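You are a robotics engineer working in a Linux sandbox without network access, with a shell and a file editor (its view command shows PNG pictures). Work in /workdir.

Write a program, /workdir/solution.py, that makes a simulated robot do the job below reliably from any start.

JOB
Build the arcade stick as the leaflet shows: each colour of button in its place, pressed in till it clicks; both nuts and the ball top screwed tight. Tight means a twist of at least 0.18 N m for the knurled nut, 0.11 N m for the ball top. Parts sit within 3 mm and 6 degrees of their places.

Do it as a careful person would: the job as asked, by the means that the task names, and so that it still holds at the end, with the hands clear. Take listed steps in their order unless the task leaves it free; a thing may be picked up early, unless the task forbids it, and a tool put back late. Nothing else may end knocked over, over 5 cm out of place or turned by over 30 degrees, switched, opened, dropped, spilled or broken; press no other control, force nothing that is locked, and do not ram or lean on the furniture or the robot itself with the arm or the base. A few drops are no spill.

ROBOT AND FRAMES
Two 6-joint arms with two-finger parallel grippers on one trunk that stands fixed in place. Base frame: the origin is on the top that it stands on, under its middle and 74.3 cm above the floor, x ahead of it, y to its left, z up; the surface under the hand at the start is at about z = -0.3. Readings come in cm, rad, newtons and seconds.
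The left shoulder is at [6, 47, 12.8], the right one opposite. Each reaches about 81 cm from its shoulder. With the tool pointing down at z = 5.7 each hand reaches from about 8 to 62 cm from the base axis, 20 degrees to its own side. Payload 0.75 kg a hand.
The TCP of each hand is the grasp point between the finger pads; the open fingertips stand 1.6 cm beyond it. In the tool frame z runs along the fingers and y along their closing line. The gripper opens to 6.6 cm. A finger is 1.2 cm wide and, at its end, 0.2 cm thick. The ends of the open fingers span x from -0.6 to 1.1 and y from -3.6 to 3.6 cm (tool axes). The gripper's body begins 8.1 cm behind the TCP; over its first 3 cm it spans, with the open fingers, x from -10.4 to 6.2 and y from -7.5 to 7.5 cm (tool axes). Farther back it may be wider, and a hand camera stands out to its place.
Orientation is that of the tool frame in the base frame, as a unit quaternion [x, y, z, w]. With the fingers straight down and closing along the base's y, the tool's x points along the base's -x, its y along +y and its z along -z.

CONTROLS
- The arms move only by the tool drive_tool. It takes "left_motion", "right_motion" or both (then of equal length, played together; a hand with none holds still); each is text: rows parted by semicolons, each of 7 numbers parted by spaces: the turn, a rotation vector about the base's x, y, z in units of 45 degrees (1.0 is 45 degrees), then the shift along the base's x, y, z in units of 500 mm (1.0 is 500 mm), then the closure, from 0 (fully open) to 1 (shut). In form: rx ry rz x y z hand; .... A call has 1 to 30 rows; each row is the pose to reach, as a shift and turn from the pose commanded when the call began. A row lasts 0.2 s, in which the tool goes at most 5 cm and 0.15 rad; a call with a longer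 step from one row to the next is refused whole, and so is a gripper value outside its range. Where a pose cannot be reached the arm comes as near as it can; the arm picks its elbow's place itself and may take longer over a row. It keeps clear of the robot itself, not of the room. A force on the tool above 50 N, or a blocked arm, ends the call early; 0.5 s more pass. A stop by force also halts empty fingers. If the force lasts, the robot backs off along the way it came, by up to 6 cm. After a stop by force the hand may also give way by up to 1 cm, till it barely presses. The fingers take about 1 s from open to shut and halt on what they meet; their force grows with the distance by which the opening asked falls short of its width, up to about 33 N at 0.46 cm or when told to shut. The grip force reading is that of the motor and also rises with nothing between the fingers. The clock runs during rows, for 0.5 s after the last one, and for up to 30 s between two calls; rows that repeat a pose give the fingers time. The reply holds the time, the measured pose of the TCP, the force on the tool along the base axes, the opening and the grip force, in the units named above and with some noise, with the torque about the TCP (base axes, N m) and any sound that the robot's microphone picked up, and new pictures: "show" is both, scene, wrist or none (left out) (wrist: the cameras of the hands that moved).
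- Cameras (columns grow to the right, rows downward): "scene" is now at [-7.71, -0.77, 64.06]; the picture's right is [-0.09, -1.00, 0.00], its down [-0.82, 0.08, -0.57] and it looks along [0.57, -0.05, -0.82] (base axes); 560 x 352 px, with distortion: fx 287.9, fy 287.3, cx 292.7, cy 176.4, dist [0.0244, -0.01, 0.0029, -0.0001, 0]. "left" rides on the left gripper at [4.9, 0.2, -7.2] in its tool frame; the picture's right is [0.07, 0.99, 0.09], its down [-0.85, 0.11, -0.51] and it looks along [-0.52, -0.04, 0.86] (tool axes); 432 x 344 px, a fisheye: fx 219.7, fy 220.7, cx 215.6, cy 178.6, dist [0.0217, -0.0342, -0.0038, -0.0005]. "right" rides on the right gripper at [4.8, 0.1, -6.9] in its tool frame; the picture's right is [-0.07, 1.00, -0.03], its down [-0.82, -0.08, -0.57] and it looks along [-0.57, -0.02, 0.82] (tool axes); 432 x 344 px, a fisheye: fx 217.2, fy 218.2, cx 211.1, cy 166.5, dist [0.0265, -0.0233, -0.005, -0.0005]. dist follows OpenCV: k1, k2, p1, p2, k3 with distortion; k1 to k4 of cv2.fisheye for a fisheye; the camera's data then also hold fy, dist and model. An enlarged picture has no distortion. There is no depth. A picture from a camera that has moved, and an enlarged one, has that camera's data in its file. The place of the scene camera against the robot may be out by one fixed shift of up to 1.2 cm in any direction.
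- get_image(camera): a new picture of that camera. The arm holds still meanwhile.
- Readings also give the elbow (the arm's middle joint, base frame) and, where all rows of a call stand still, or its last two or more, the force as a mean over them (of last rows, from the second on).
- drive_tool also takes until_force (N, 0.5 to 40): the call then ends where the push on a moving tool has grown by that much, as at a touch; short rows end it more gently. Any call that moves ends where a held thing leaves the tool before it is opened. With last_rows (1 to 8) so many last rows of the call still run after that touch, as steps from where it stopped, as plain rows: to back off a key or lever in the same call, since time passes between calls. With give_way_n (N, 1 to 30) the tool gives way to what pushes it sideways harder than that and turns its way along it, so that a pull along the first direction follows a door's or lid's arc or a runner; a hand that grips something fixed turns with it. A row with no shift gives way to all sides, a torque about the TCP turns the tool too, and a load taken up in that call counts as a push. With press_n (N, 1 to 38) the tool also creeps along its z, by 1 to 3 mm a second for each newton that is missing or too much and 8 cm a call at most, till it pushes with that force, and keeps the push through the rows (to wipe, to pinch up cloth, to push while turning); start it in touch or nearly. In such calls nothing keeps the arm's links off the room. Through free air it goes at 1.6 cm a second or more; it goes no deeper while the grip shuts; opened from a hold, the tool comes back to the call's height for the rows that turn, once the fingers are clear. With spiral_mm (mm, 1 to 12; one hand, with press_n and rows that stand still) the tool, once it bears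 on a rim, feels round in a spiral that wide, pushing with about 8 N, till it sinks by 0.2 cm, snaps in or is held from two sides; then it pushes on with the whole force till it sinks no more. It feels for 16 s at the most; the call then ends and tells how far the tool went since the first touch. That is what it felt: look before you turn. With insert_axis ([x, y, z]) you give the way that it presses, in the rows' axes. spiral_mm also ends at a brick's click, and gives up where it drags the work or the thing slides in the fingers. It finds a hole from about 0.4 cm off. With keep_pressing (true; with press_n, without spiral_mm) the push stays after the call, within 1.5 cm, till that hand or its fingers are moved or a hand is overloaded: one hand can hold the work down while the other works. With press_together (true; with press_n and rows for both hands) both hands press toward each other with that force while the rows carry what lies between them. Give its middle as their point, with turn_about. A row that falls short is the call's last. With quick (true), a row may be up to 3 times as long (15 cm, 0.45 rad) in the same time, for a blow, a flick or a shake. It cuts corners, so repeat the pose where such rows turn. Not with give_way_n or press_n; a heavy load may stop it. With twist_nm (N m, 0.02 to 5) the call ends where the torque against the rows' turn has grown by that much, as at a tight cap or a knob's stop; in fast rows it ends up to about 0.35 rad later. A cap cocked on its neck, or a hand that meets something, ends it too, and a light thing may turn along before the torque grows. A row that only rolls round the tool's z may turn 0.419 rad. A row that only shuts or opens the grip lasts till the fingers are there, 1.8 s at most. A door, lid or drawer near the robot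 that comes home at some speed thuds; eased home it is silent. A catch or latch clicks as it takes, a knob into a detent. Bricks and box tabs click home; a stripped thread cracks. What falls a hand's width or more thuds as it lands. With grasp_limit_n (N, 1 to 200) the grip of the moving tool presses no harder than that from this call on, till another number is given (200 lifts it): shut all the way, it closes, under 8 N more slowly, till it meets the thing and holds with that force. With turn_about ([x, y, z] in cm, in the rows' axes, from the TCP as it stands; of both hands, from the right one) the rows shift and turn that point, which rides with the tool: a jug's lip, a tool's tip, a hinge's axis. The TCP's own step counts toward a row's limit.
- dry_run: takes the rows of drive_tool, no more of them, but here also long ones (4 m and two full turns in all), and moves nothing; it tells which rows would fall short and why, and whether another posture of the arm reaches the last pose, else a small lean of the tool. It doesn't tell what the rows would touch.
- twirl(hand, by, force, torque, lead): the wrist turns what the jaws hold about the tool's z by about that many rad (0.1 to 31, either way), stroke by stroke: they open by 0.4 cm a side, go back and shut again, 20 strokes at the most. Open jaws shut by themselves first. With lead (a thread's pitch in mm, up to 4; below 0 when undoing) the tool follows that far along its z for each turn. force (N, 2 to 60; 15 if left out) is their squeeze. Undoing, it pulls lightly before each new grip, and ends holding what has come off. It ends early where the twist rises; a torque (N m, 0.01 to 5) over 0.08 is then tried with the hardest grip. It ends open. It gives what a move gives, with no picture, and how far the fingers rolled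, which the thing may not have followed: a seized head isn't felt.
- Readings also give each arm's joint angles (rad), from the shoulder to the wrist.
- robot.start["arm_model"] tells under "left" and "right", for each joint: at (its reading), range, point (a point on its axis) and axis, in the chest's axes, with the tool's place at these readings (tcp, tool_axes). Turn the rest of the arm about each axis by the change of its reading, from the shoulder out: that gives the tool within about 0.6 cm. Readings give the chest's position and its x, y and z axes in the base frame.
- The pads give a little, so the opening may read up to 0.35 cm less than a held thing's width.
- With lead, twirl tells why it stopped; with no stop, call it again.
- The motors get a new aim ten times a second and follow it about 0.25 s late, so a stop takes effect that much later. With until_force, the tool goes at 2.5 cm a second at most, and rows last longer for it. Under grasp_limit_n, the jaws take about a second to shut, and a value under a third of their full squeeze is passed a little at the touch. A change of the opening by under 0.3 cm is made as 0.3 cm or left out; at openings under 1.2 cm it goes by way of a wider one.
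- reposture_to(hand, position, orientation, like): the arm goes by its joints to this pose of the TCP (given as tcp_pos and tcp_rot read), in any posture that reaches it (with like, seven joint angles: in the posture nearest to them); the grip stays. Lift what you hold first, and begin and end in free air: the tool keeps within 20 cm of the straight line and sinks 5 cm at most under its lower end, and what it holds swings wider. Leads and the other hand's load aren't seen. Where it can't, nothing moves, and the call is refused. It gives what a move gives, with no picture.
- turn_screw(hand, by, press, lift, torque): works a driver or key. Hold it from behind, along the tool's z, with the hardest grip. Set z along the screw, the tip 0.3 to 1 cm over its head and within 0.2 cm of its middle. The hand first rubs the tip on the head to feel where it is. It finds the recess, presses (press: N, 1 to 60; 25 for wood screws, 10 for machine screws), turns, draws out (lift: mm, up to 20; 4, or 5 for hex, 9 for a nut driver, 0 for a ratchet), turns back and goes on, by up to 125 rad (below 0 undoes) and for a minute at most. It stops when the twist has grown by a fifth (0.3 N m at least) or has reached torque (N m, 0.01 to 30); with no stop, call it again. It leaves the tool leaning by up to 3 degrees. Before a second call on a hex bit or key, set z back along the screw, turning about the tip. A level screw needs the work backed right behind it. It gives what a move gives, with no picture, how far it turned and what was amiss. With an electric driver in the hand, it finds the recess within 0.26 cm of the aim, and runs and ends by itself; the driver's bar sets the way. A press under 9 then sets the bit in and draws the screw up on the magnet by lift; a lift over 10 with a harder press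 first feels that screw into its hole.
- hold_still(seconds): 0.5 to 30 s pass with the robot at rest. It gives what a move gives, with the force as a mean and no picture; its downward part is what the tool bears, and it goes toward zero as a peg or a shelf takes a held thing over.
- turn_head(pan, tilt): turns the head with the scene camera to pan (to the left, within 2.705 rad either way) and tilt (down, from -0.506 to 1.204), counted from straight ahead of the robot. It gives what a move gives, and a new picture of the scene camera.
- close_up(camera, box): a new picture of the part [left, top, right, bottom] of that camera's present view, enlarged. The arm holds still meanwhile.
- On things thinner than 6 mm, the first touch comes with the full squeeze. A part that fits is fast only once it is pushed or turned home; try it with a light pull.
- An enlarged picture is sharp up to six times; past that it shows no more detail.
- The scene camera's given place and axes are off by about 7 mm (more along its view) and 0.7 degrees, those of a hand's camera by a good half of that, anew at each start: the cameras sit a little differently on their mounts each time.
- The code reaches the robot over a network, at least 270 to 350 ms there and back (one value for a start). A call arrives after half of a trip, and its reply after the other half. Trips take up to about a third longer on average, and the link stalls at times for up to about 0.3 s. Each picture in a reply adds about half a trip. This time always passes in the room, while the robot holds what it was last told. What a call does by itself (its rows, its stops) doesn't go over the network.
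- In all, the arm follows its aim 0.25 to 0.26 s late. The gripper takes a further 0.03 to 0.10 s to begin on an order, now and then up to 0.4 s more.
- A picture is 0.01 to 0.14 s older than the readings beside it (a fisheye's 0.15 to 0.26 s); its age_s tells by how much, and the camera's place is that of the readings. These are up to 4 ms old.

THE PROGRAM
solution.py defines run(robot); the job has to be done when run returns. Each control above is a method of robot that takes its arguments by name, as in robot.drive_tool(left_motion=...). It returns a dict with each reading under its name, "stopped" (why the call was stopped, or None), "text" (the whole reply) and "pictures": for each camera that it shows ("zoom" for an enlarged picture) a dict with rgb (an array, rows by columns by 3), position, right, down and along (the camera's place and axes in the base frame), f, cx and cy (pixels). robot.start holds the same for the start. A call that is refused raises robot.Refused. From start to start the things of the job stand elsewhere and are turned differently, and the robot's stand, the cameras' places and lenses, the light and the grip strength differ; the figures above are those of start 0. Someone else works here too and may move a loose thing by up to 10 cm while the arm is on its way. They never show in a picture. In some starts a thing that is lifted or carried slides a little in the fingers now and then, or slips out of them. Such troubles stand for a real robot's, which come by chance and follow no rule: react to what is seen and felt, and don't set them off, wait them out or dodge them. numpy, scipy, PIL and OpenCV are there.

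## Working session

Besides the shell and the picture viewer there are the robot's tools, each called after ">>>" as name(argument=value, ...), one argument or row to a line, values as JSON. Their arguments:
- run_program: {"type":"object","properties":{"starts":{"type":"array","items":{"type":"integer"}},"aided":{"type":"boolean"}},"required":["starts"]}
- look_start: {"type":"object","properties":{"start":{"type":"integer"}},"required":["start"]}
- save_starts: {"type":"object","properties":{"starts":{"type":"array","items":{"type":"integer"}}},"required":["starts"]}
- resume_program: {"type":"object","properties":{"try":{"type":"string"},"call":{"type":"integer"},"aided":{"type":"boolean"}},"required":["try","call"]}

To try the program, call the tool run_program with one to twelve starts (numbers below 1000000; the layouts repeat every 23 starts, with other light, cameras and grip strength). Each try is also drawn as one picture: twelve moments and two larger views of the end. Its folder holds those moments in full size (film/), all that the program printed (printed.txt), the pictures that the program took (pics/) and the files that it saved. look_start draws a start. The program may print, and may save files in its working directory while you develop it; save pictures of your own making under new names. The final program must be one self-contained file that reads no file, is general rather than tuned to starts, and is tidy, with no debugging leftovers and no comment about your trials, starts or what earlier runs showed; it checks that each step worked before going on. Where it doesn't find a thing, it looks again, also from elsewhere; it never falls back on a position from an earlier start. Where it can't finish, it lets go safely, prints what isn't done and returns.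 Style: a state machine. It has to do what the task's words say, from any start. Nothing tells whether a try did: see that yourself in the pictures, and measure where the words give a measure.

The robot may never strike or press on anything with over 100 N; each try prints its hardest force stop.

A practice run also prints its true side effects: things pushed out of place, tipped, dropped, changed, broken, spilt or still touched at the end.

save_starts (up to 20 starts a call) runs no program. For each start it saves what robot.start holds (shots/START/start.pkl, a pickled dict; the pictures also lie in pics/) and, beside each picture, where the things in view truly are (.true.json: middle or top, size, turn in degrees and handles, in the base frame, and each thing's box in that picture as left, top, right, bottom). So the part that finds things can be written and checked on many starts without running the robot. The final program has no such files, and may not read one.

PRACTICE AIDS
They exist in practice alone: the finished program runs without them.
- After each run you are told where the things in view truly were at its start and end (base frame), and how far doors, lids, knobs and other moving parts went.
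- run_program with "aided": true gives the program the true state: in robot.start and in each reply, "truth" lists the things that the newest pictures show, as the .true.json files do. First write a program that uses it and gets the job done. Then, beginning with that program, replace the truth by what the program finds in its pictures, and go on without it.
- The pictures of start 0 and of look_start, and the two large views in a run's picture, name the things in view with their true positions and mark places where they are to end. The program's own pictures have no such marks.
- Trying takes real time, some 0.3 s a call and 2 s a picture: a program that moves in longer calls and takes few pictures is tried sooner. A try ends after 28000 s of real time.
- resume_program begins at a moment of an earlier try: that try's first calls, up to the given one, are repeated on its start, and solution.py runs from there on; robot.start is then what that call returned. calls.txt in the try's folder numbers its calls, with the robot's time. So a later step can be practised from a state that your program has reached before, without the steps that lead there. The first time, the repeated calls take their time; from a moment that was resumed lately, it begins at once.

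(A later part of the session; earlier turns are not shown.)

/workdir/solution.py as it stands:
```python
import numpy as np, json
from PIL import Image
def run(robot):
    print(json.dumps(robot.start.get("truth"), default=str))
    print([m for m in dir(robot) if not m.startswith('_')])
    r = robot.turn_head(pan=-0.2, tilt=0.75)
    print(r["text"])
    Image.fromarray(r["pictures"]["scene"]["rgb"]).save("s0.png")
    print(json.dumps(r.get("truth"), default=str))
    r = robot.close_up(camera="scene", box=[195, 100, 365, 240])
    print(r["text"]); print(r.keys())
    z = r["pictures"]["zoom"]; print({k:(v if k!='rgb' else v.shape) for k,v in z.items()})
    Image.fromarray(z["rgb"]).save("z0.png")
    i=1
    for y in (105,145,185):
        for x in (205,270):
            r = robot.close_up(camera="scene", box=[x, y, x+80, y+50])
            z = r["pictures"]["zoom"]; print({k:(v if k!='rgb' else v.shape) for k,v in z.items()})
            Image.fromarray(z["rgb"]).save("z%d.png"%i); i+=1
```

View /workdir/pics/a.png

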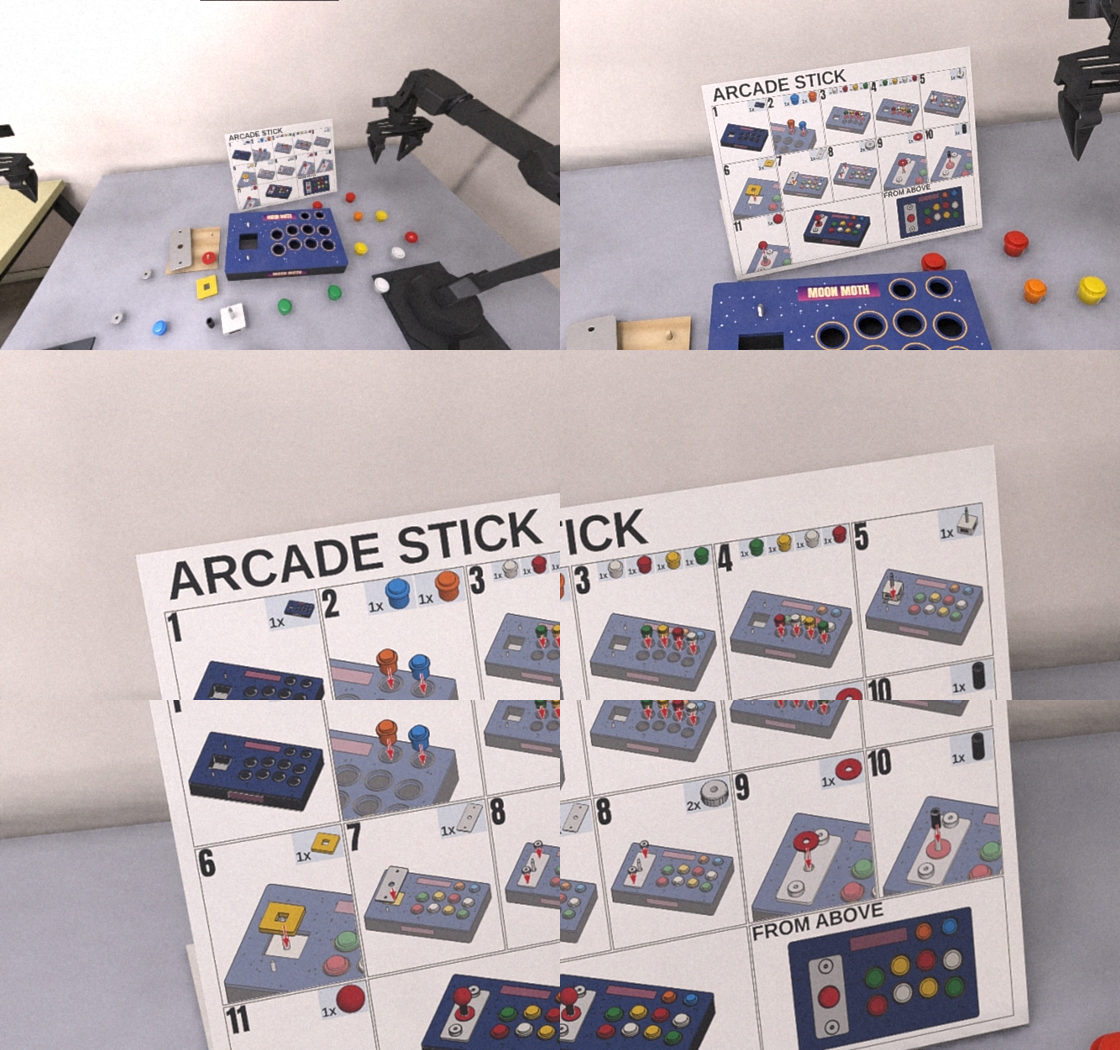

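```bash
cd /workdir
python3 -c "
import json,numpy as np,glob
for i in range(20):
    th={}
    for c in ('scene','left','right'):
        for t in json.load(open(f'shots/{i}/pics/000_{c}.true.json'))['things']:
            th[(t['name'],tuple(t['centre']))]=t
    s=''
    for (n,c),t in th.items():
        L=np.hypot(c[0]-6,c[1]-47);R=np.hypot(c[0]-6,c[1]+47)
        if 'case' in n:
            a=np.radians(t['yaw']);w=np.array(c[:2])-11*np.array([np.cos(a),np.sin(a)])
            print(i,c,t['size'],t['yaw'],t['foot_top_z'],'well L%.0f R%.0f'%(np.hypot(w[0]-6,w[1]-47),np.hypot(w[0]-6,w[1]+47)))
        elif 'button' not in n or R>50 or R<20 or t['tilt']:
            s+=' %s L%.0f/R%.0f%s'%(n.split()[-1][:4],L,R,'' if not t['tilt'] else ' TILT%d'%t['tilt'])
    print('    ',s)
"
```

```text
0 (33.0, -11.4, 3.3) [33.4, 19.8, 7.3] 178.0 [-0.3, 7.0] well L70 R52
      unit L23/R84 gate L38/R59 plat L40/R73 wash L47/R65 slee L47/R86 nut L16/R80 nut L26/R75 top L31/R85 butt L97/R52 butt L95/R19
1 (31.3, -13.5, 3.0) [34.2, 20.3, 7.5] -98.0 [-0.7, 6.8] well L56 R52
      unit L44/R51 gate L40/R60 plat L42/R72 wash L45/R62 slee L39/R57 nut L20/R80 nut L31/R78 top L103/R21 butt L84/R13 butt L95/R15
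2 (37.7, 5.8, 3.2) [31.7, 18.8, 6.9] -94.0 [-0.2, 6.7] well L44 R72
      unit L21/R84 gate L21/R93 plat L43/R95 wash L42/R86 slee L51/R104 nut L47/R114 nut L29/R91 top L26/R74 butt L39/R59 butt L90/R56
3 (40.0, 5.9, 3.2) [32.4, 19.3, 7.1] -83.0 [-0.4, 6.7] well L44 R72
      unit L46/R56 gate L47/R49 plat L32/R94 wash L31/R84 slee L24/R81 nut L29/R104 nut L47/R100 top L81/R54 butt L29/R73 butt L85/R60
4 (26.3, 2.5, 3.1) [29.8, 17.7, 6.5] 0.0 [-0.1, 6.4] well L45 R50
      unit L38/R57 gate L35/R89 plat L31/R79 wash L31/R72 slee L34/R63 nut L24/R70 nut L48/R76 top L25/R90 butt L97/R18
5 (35.7, -10.7, 3.0) [31.2, 18.5, 6.8] -84.0 [-0.4, 6.4] well L55 R55
      unit L59/R38 gate L37/R62 plat L42/R78 wash L46/R69 slee L56/R70 nut L30/R75 nut L36/R71 top L37/R58 butt L108/R51 butt L78/R53 butt L65/R63 butt L91/R17
6 (30.5, -1.2, 2.9) [32.0, 19.0, 7.0] -85.0 [-0.6, 6.4] well L44 R61
      unit L17/R77 gate L24/R74 plat L34/R81 wash L36/R72 slee L32/R63 nut L13/R85 nut L31/R63 top L82/R19 butt L74/R52
7 (33.0, -10.7, 3.3) [34.4, 20.4, 7.5] -100.0 [-0.5, 7.0] well L55 R55
      unit L28/R70 gate L39/R93 plat L44/R80 wash L43/R70 slee L37/R68 nut L47/R49 nut L12/R82 top L67/R60 butt L104/R14 butt L84/R18 butt L40/R55
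8 (39.0, -6.8, 2.8) [33.2, 19.7, 7.3] -95.0 [-0.8, 6.5] well L55 R61
      unit L32/R65 gate L23/R71 plat L40/R80 wash L46/R71 slee L23/R87 nut L35/R69 nut L44/R94 top L18/R91 butt L95/R60
9 (32.5, -11.4, 2.7) [32.7, 19.4, 7.2] -88.0 [-0.8, 6.3] well L54 R53
      unit L21/R80 gate L39/R57 plat L41/R74 wash L44/R64 slee L35/R87 nut L16/R78 nut L49/R48 top L78/R18 butt L28/R84 butt L95/R14 butt L83/R18
10 (40.0, -9.1, 3.4) [34.5, 20.5, 7.6] -85.0 [-0.4, 7.2] well L56 R59
      unit L51/R47 gate L19/R76 plat L44/R81 wash L47/R71 slee L51/R50 nut L34/R74 nut L39/R88 top L88/R34 butt L44/R91
11 (33.8, -7.4, 2.7) [31.0, 18.4, 6.8] -91.0 [-0.6, 6.1] well L52 R58
      unit L33/R68 gate L33/R99 plat L40/R79 wash L42/R70 slee L56/R70 nut L15/R81 nut L19/R76 top L26/R69 butt L90/R15 butt L45/R51
12 (34.3, 8.6, 3.2) [30.8, 18.3, 6.7] -77.0 [-0.2, 6.5] well L38 R71
      unit L27/R67 gate L48/R84 plat L29/R90 wash L30/R81 slee L53/R97 nut L31/R100 nut L19/R80 top L26/R105 butt L79/R59 butt L69/R61 butt L78/R51
13 (34.3, 9.4, 3.0) [33.3, 19.8, 7.3] -101.0 [-0.7, 6.6] well L41 R74
      unit L33/R62 gate L28/R104 plat L38/R94 wash L35/R85 slee L36/R101 nut L21/R75 nut L26/R93 top L19/R101 butt L43/R53 butt L75/R51
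14 (33.3, -2.9, 3.1) [31.1, 18.5, 6.8] -91.0 [-0.3, 6.5] well L48 R62
      unit L29/R69 gate L16/R90 plat L37/R81 wash L39/R72 slee L58/R68 nut L47/R91 nut L27/R97 top L18/R76 butt L36/R60
15 (32.8, -12.1, 3.4) [32.1, 19.0, 7.0] -88.0 [-0.2, 6.9] well L55 R53
      unit L22/R89 gate L35/R59 plat L34/R74 wash L38/R65 slee L48/R75 nut L17/R79 nut L51/R71 top L41/R93 butt L100/R19 butt L81/R18
16 (33.4, 4.6, 2.9) [34.3, 20.4, 7.5] -89.0 [-0.9, 6.6] well L42 R68
      unit L16/R90 gate L30/R67 plat L35/R89 wash L33/R80 slee L43/R53 nut L20/R99 nut L16/R80 top L64/R62 butt L43/R103
17 (34.0, -3.1, 3.2) [31.7, 18.8, 6.9] -89.0 [-0.3, 6.6] well L48 R62
      unit L39/R57 gate L40/R94 plat L27/R84 wash L30/R75 slee L48/R81 nut L20/R79 nut L31/R65 top L15/R79 butt L78/R16
18 (37.0, 3.7, 3.2) [29.9, 17.8, 6.6] -77.0 [-0.1, 6.5] well L43 R68
      unit L44/R53 gate L19/R77 plat L31/R89 wash L30/R80 slee L44/R104 nut L33/R65 nut L25/R97 top L47/R87 butt L92/R57 butt L91/R65 butt L83/R64 butt L79/R15 butt L78/R58
19 (41.9, 14.0, 2.8) [30.9, 18.4, 6.8] -92.0 [-0.6, 6.2] well L42 R81
      unit L18/R103 gate L21/R80 plat L40/R101 wash L38/R93 slee L24/R90 nut L14/R95 nut L37/R112 top L67/R50 butt L40/R63 butt L87/R57
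```

```bash
mkdir -p /workdir/src /workdir/exp; cd /workdir; cat > exp/base0.py <<'EOF'
import math, pickle, time
import numpy as np, cv2
from scipy.spatial.transform import Rotation as Rot
np.set_printoptions(precision=2, suppress=True, linewidth=160)
DOWN = np.diag([-1.0, 1.0, -1.0])
def rz(a): return Rot.from_rotvec([0,0,a]).as_matrix()
def ry(a): return Rot.from_rotvec([0,a,0]).as_matrix()
def rx(a): return Rot.from_rotvec([a,0,0]).as_matrix()
LOG=open('log.txt','w')
def log(*a):
    print(*a,file=LOG); LOG.flush()
class Bot:
    def __init__(s, robot):
        s.r=robot; s.st=dict(robot.start); s.grip={'left':0.0,'right':0.0}; s.saved=[]
    def call(s,name,**k):
        r=getattr(s.r,name)(**k); s.st.update(r); return r
    def pose(s,h):
        return np.array(s.st[h+'_tcp_pos']), Rot.from_quat(s.st[h+'_tcp_rot']).as_matrix()
    def rows(s,h,d,w,n,g,hold=0):
        out=[]
        for i in list(range(1,n+1))+[n]*hold:
            out.append(' '.join('%.6f'%v for v in (*(np.array(w)*i/n/(math.pi/4)),*(np.array(d)*i/n/50),g)))
        return '; '.join(out)
    def shift(s,h,d,w=(0,0,0),g=None,step=4.0,hold=0,**k):
        if g is not None: s.grip[h]=g
        n=max(1,int(math.ceil(max(np.linalg.norm(d)/step,np.linalg.norm(w)/0.14))))
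        n=min(n,30-hold)
        return s.call('drive_tool',**{h+'_motion':s.rows(h,d,w,n,s.grip[h],hold)},**k)
    def goto(s,h,p,R,**k):
        p0,R0=s.pose(h)
        return s.shift(h,np.array(p)-p0,Rot.from_matrix(R@R0.T).as_rotvec(),**k)
    def err(s,h,p,R):
        p0,R0=s.pose(h)
        return p0-np.array(p), np.degrees(Rot.from_matrix(R0@R.T).as_rotvec())
    def snap(s,tag,cam,box=None):
        if box is None: r=s.call('get_image',camera=cam); p=r['pictures'][cam]
        else: r=s.call('close_up',camera=cam,box=[int(v) for v in box]); p=r['pictures']['zoom']
        s.keep(tag,p,r); return p
    def keep(s,tag,p,r):
        s.saved.append(dict(tag=tag,pic=p,truth=r.get('truth'),st={k:v for k,v in s.st.items() if k not in('pictures','text','truth')}))
    def dump(s):
        pickle.dump(s.saved,open('data.pkl','wb'))
    def park(s):
        for h,y in(('left',52),('right',-52)):
            s.goto(h,[32,y,28],DOWN)
EOF
cat > exp/e1.py <<'EOF'
def run(robot):
    b=Bot(robot); t=time.time()
    b.park()
    r=b.call('turn_head',pan=0,tilt=0.95); b.keep('scene',r['pictures']['scene'],r)
    for j,y in enumerate((10,110,210)):
        for i,x in enumerate((25,140,255,370)):
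            if j==0 and i in (0,3): continue
            b.snap('t%d%d'%(j,i),'scene',[x,y,x+187,y+117])
    b.dump(); log(time.time()-t)
EOF
cat exp/base0.py exp/e1.py > solution.py
```

```text
(no output)
```

>>> run_program(
  starts=[0,2,10,19],
  aided=true,
)

```text
start 0: the program ran to its end; ended at 13 s after 13 calls; force stops 0; side effects: none; picture: runs/004_start0/film.png
truly, at the start (base frame, cm): arcade stick case middle [33.0, -11.4, 3.3], turned 178.0 degrees; joystick unit middle [25.7, 34.2, 4.0], turned -159.0 degrees; square gate middle [17.8, 10.7, 0.1], turned -98.0 degrees; mounting plate middle [35.2, 20.1, 1.6], turned -62.0 degrees; dust washer middle [35.7, 10.5, 1.3], turned -62.0 degrees; shaft sleeve middle [48.9, 27.8, 1.2], turned 97.0 degrees; knurled nut middle [14.0, 33.0, 0.4], turned 166.0 degrees; knurled nut middle [21.7, 26.2, 0.4], turned 93.0 degrees; ball top middle [34.1, 33.2, 1.4], turned -11.0 degrees; large arcade button middle [20.7, -33.4, 1.2], turned -169.0 degrees; large arcade button middle [50.8, -51.8, 1.2], turned -83.0 degrees; large arcade button middle [56.9, -35.6, 1.2], turned -115.0 degrees; large arcade button middle [25.0, -45.9, 1.2], turned 73.0 degrees; large arcade button middle [48.3, -27.9, 1.2], turned -122.0 degrees; large arcade button middle [36.5, -55.3, 1.2], turned 50.0 degrees; large arcade button middle [40.8, -44.9, 1.2], turned -11.0 degrees
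truly, at the end (base frame, cm): arcade stick case middle [33.0, -11.4, 3.3], turned 178.0 degrees; joystick unit middle [25.7, 34.2, 4.0], turned -159.0 degrees; square gate middle [17.8, 10.7, 0.1], turned -98.0 degrees; mounting plate middle [35.2, 20.1, 1.6], turned -62.0 degrees; dust washer middle [35.7, 10.5, 1.3], turned -62.0 degrees; shaft sleeve middle [48.9, 27.8, 1.2], turned 97.0 degrees; knurled nut middle [14.0, 33.0, 0.4], turned 166.0 degrees; knurled nut middle [21.7, 26.2, 0.4], turned 93.0 degrees; ball top middle [34.1, 33.2, 1.4], turned -11.0 degrees; large arcade button middle [20.7, -33.4, 1.2], turned -169.0 degrees; large arcade button middle [50.8, -51.8, 1.2], turned -83.0 degrees; large arcade button middle [56.9, -35.6, 1.2], turned -115.0 degrees; large arcade button middle [25.0, -45.9, 1.2], turned 73.0 degrees; large arcade button middle [48.3, -27.9, 1.2], turned -122.0 degrees; large arcade button middle [36.5, -55.3, 1.2], turned 50.0 degrees; large arcade button middle [40.8, -44.9, 1.2], turned -11.0 degrees

start 2: the program ran to its end; ended at 12 s after 13 calls; force stops 0; side effects: none; picture: runs/004_start2/film.png
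truly, at the start (base frame, cm): arcade stick case middle [37.7, 5.8, 3.2], turned -94.0 degrees; joystick unit middle [24.0, 35.3, 3.9], turned -94.0 degrees; square gate middle [26.2, 43.5, 0.2], turned -117.0 degrees; mounting plate middle [48.2, 38.0, 1.6], turned -87.0 degrees; dust washer middle [44.6, 29.6, 1.3], turned -87.0 degrees; shaft sleeve middle [57.1, 44.0, 1.3], turned -51.0 degrees; knurled nut middle [51.8, 57.7, 0.5], turned 177.0 degrees; knurled nut middle [34.1, 39.3, 0.5], turned 120.0 degrees; ball top middle [20.8, 25.1, 1.4], turned -38.0 degrees; large arcade button middle [39.4, -24.2, 1.2], turned -84.0 degrees; large arcade button middle [13.7, 2.0, 1.2], turned 5.0 degrees; large arcade button middle [33.1, -34.5, 1.2], turned -164.0 degrees; large arcade button middle [31.8, -23.3, 1.2], turned 30.0 degrees; large arcade button middle [33.8, -16.4, 1.2], turned -23.0 degrees; large arcade button middle [19.5, 10.8, 1.2], turned 80.0 degrees; large arcade button middle [58.4, -26.4, 1.2], turned -3.0 degrees
truly, at the end (base frame, cm): arcade stick case middle [37.7, 5.8, 3.2], turned -94.0 degrees; joystick unit middle [24.0, 35.3, 3.9], turned -94.0 degrees; square gate middle [26.2, 43.5, 0.2], turned -117.0 degrees; mounting plate middle [48.2, 38.0, 1.6], turned -87.0 degrees; dust washer middle [44.6, 29.6, 1.3], turned -87.0 degrees; shaft sleeve middle [57.1, 44.0, 1.3], turned -51.0 degrees; knurled nut middle [51.8, 57.7, 0.5], turned 177.0 degrees; knurled nut middle [34.1, 39.3, 0.5], turned 120.0 degrees; ball top middle [20.8, 25.1, 1.4], turned -38.0 degrees; large arcade button middle [39.4, -24.2, 1.2], turned -84.0 degrees; large arcade button middle [13.7, 2.0, 1.2], turned 5.0 degrees; large arcade button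 middle [33.1, -34.5, 1.2], turned -164.0 degrees; large arcade button middle [31.8, -23.3, 1.2], turned 30.0 degrees; large arcade button middle [33.8, -16.4, 1.2], turned -23.0 degrees; large arcade button middle [19.5, 10.8, 1.2], turned 80.0 degrees; large arcade button middle [58.4, -26.4, 1.2], turned -3.0 degrees

start 10: the program ran to its end; ended at 10 s after 13 calls; force stops 0; side effects: none; picture: runs/004_start10/film.png
truly, at the start (base frame, cm): arcade stick case middle [40.0, -9.1, 3.4], turned -85.0 degrees; joystick unit middle [19.1, -2.3, 4.1], turned -85.0 degrees; square gate middle [8.8, 28.7, 0.1], turned -97.0 degrees; mounting plate middle [44.1, 24.5, 1.6], turned -85.0 degrees; dust washer middle [40.0, 15.2, 1.3], turned -87.0 degrees; shaft sleeve middle [24.1, -0.5, 1.2], turned 77.0 degrees; knurled nut middle [30.9, 23.2, 0.4], turned 44.0 degrees; knurled nut middle [42.2, 33.4, 0.4], turned 25.0 degrees; ball top middle [37.6, -35.3, 1.4], turned -35.0 degrees; large arcade button middle [10.4, -24.8, 1.2], turned -127.0 degrees; large arcade button middle [47.8, 33.5, 1.2], turned 96.0 degrees; large arcade button middle [33.4, -48.8, 1.2], turned -93.0 degrees; large arcade button middle [44.3, -32.2, 1.2], turned 142.0 degrees; large arcade button middle [22.3, -17.2, 1.2], turned 113.0 degrees; large arcade button middle [26.3, -55.4, 1.2], turned -92.0 degrees; large arcade button middle [17.9, -26.3, 1.2], turned -64.0 degrees
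truly, at the end (base frame, cm): arcade stick case middle [40.0, -9.1, 3.4], turned -85.0 degrees; joystick unit middle [19.1, -2.3, 4.1], turned -85.0 degrees; square gate middle [8.8, 28.7, 0.1], turned -97.0 degrees; mounting plate middle [44.1, 24.5, 1.6], turned -85.0 degrees; dust washer middle [40.0, 15.2, 1.3], turned -87.0 degrees; shaft sleeve middle [24.1, -0.5, 1.2], turned 77.0 degrees; knurled nut middle [30.9, 23.2, 0.4], turned 44.0 degrees; knurled nut middle [42.2, 33.4, 0.4], turned 25.0 degrees; ball top middle [37.6, -35.3, 1.4], turned -35.0 degrees; large arcade button middle [10.4, -24.8, 1.2], turned -127.0 degrees; large arcade button middle [47.8, 33.5, 1.2], turned 96.0 degrees; large arcade button middle [33.4, -48.8, 1.2], turned -93.0 degrees; large arcade button middle [44.3, -32.2, 1.2], turned 142.0 degrees; large arcade button middle [22.3, -17.2, 1.2], turned 113.0 degrees; large arcade button middle [26.3, -55.4, 1.2], turned -92.0 degrees; large arcade button middle [17.9, -26.3, 1.2], turned -64.0 degrees

start 19: the program ran to its end; ended at 13 s after 13 calls; force stops 0; side effects: none; picture: runs/004_start19/film.png
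truly, at the start (base frame, cm): arcade stick case middle [41.9, 14.0, 2.8], turned -92.0 degrees; joystick unit middle [22.8, 54.6, 3.4], turned -176.0 degrees; square gate middle [20.0, 31.9, -0.2], turned -176.0 degrees; mounting plate middle [45.7, 46.3, 1.2], turned 76.0 degrees; dust washer middle [42.5, 38.1, 0.9], turned 84.0 degrees; shaft sleeve middle [28.4, 39.8, 0.9], turned 118.0 degrees; knurled nut middle [20.3, 46.9, 0.1], turned 73.0 degrees; knurled nut middle [40.8, 59.3, 0.1], turned -18.0 degrees; ball top middle [40.3, -10.0, 1.0], turned -38.0 degrees; large arcade button middle [22.7, -7.3, 0.9], turned 70.0 degrees; large arcade button middle [26.5, 12.6, 0.9], turned 37.0 degrees; large arcade button middle [13.2, -10.0, 0.9], turned -48.0 degrees; large arcade button middle [41.8, -20.4, 0.9], turned 40.0 degrees; large arcade button middle [23.4, -24.6, 0.9], turned 10.0 degrees; large arcade button middle [57.8, -22.3, 0.9], turned 129.0 degrees; large arcade button middle [2.1, -16.2, 0.9], turned -35.0 degrees
truly, at the end (base frame, cm): arcade stick case middle [41.9, 14.0, 2.8], turned -92.0 degrees; joystick unit middle [22.8, 54.6, 3.4], turned -176.0 degrees; square gate middle [20.0, 31.9, -0.2], turned -176.0 degrees; mounting plate middle [45.7, 46.3, 1.2], turned 76.0 degrees; dust washer middle [42.5, 38.1, 0.9], turned 84.0 degrees; shaft sleeve middle [28.4, 39.8, 0.9], turned 118.0 degrees; knurled nut middle [20.3, 46.9, 0.1], turned 73.0 degrees; knurled nut middle [40.8, 59.3, 0.1], turned -18.0 degrees; ball top middle [40.3, -10.0, 1.0], turned -38.0 degrees; large arcade button middle [22.7, -7.3, 0.9], turned 70.0 degrees; large arcade button middle [26.5, 12.6, 0.9], turned 37.0 degrees; large arcade button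 middle [13.2, -10.0, 0.9], turned -48.0 degrees; large arcade button middle [41.8, -20.4, 0.9], turned 40.0 degrees; large arcade button middle [23.4, -24.6, 0.9], turned 10.0 degrees; large arcade button middle [57.8, -22.3, 0.9], turned 129.0 degrees; large arcade button middle [2.1, -16.2, 0.9], turned -35.0 degrees
```

```bash
cd /workdir; cat runs/004_*/log.txt; cat > exp/v.py <<'EOF'
import pickle,numpy as np,cv2,glob
from PIL import Image
def load(d): return pickle.load(open(glob.glob('/workdir/runs/%s/data.pkl'%d)[0],'rb'))
def mont(ims,cols,name='a',scale=1.0,labels=None):
    ims=[np.ascontiguousarray(i if i.ndim==3 else np.dstack([i]*3)).astype(np.uint8).copy() for i in ims]
    if scale!=1: ims=[cv2.resize(i,None,fx=scale,fy=scale,interpolation=cv2.INTER_AREA if scale<1 else cv2.INTER_CUBIC) for i in ims]
    if labels:
        for i,l in zip(ims,labels):
            cv2.putText(i,str(l),(3,13),0,0.45,(0,0,0),3); cv2.putText(i,str(l),(3,13),0,0.45,(255,255,0),1)
    h=max(i.shape[0] for i in ims);w=max(i.shape[1] for i in ims)
    rows=(len(ims)+cols-1)//cols
    out=np.zeros((rows*h,cols*w,3),np.uint8)
    for k,i in enumerate(ims): out[k//cols*h:k//cols*h+i.shape[0],k%cols*w:k%cols*w+i.shape[1]]=i
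    Image.fromarray(out).save('/workdir/pics/%s.png'%name)
EOF
cd exp; python3 -c "
from v import *
D=load('004_start10')
mont([d['pic']['rgb'] for d in D if d['tag'] in('scene','t01','t02','t10','t11','t12')],2)
"
```

```text
12.256514549255371
11.193150520324707
14.555722713470459
11.718111991882324
```

View /workdir/pics/a.png

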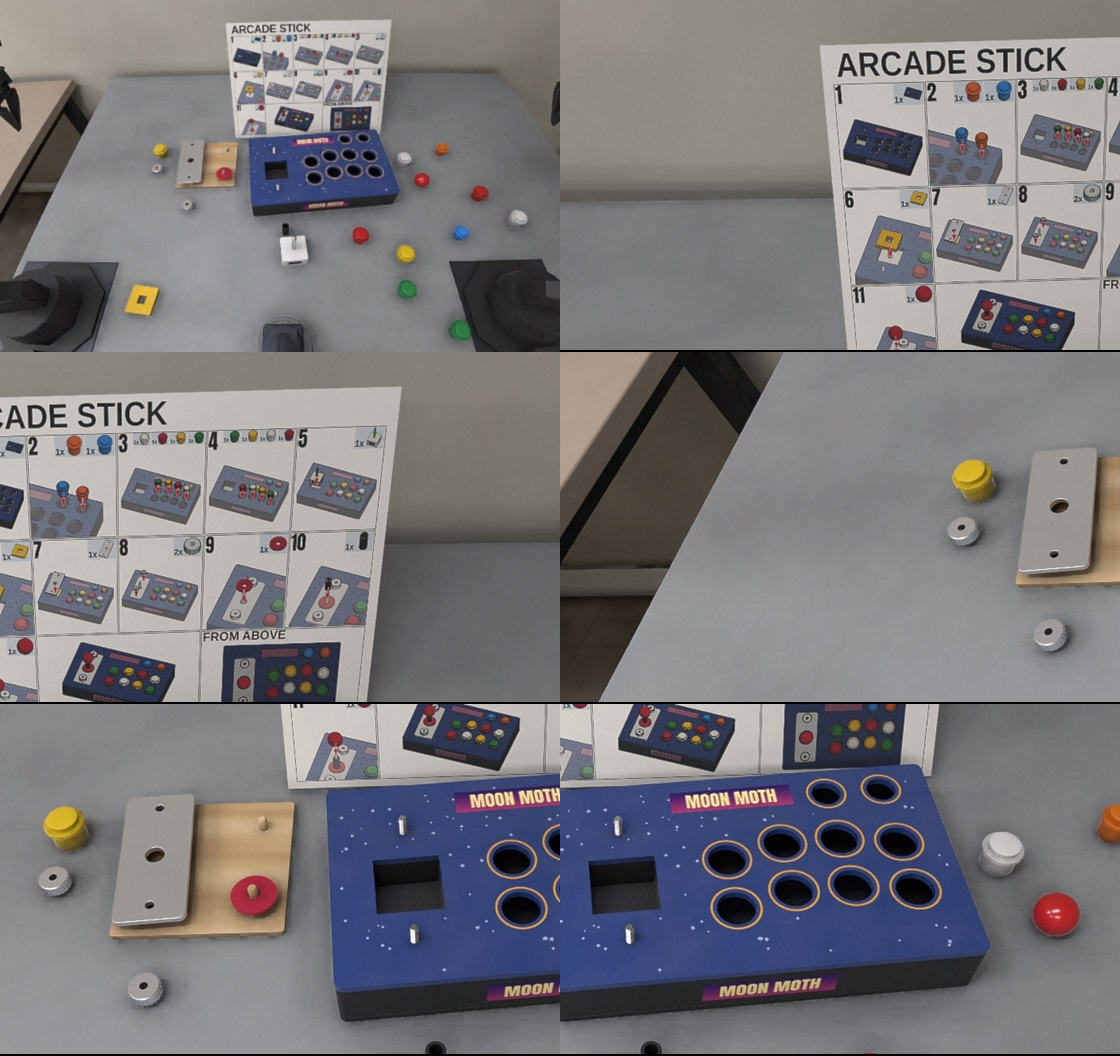

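```bash
cd /workdir; cat > exp/e2.py <<'EOF'
def run(robot):
    b=Bot(robot); t=time.time()
    T=robot.start['truth']
    def th(n,k=0): return [x for x in T if n in x['name']][k]
    def go(h,p,R,n=3):
        for i in range(n):
            r=b.goto(h,p,R); e=b.err(h,p,R); log(h,np.array(p),i,e[0],e[1],r['stopped'],r[h+'_ft_force'],r['time_s'])
    def az(h,p): return math.atan2(p[1]-(47 if h=='left' else -47),p[0]-6)
    for name,k,z in (('gate',0,5),('washer',0,7),('plate',0,7),('nut',1,4),('sleeve',0,12),('unit',0,13)):
        c=th(name,k)['centre']; R=rz(az('left',c))@DOWN
        go('left',[c[0],c[1],16],R,1); go('left',[c[0],c[1],z],R,2)
        b.snap(name,'left'); b.snap(name+'z','left',[126,60,306,204])
        go('left',[c[0],c[1],16],R,1)
    go('left',[32,52,28],DOWN,1)
    for name,k,z in (('ball',0,6),('button',1,6)):
        c=th(name,k)['centre']; R=rz(az('right',c))@DOWN
        go('right',[c[0],c[1],16],R,1); go('right',[c[0],c[1],z],R,2)
        b.snap(name,'right'); b.snap(name+'z','right',[126,60,306,204])
        go('right',[c[0],c[1],16],R,1)
    for p in ([33,-20,16],[33,-20,11],[33,-10,14],[33,-3,12]):
        R=rz(az('right',p))@DOWN
        go('right',p,R,4); b.snap('case','right')
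    b.snap('casez','right',[96,40,336,231])
    log('small steps')
    for ax in range(3):
        for s in [0.1]*5+[-0.1]*5:
            d=np.zeros(3); d[ax]=s; r=b.shift('right',d); e=b.err('right',p,R); log(ax,s,e[0],e[1],r['right_ft_force'],r['right_joint angles'])
    for g in (0.5,1.0):
        r=b.shift('right',[0,0,0],g=g); log(r['text']); b.snap('grip','right')
    r=robot.dry_run(right_motion='0 0 0 0.4 0.4 0 0'); log(r)
    b.dump(); log(time.time()-t)
EOF
cat exp/base0.py exp/e2.py > solution.py
```

```text
(no output)
```

>>> run_program(
  starts=[1],
  aided=true,
)

```text
start 1: the program ran to its end; ended at 117 s after 105 calls; force stops 0; side effects: none; picture: runs/005_start1/film.png
truly, at the start (base frame, cm): arcade stick case middle [31.3, -13.5, 3.0], turned -98.0 degrees; joystick unit middle [13.2, 3.6, 3.7], turned -176.0 degrees; square gate middle [22.9, 10.3, -0.3], turned 6.0 degrees; mounting plate middle [36.3, 18.1, 1.3], turned -85.0 degrees; dust washer middle [31.0, 9.6, 0.9], turned -98.0 degrees; shaft sleeve middle [13.5, 9.2, 0.9], turned 171.0 degrees; knurled nut middle [19.5, 31.9, 0.0], turned -145.0 degrees; knurled nut middle [29.7, 27.2, 0.0], turned 168.0 degrees; ball top middle [25.3, -54.4, 1.0], turned 136.0 degrees; large arcade button middle [14.0, -23.3, 0.9], turned -19.0 degrees; large arcade button middle [24.6, -36.4, 0.9], turned -28.0 degrees; large arcade button middle [45.2, -43.0, 0.9], turned -130.0 degrees; large arcade button middle [13.3, -36.6, 0.9], turned 176.0 degrees; large arcade button middle [43.5, -29.3, 0.9], turned 13.0 degrees; large arcade button middle [20.9, -46.6, 0.9], turned 137.0 degrees; large arcade button middle [34.8, -49.5, 0.9], turned -76.0 degrees
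truly, at the end (base frame, cm): arcade stick case middle [31.3, -13.5, 3.0], turned -98.0 degrees; joystick unit middle [13.2, 3.6, 3.7], turned -176.0 degrees; square gate middle [22.9, 10.3, -0.3], turned 6.0 degrees; mounting plate middle [36.3, 18.1, 1.3], turned -85.0 degrees; dust washer middle [31.0, 9.6, 0.9], turned -98.0 degrees; shaft sleeve middle [13.5, 9.2, 0.9], turned 171.0 degrees; knurled nut middle [19.5, 31.9, 0.0], turned -145.0 degrees; knurled nut middle [29.7, 27.2, 0.0], turned 168.0 degrees; ball top middle [25.3, -54.4, 1.0], turned 136.0 degrees; large arcade button middle [14.0, -23.3, 0.9], turned -19.0 degrees; large arcade button middle [24.6, -36.4, 0.9], turned -28.0 degrees; large arcade button middle [45.2, -43.0, 0.9], turned -130.0 degrees; large arcade button middle [13.3, -36.6, 0.9], turned 176.0 degrees; large arcade button middle [43.5, -29.3, 0.9], turned 13.0 degrees; large arcade button middle [20.9, -46.6, 0.9], turned 137.0 degrees; large arcade button middle [34.8, -49.5, 0.9], turned -76.0 degrees
```

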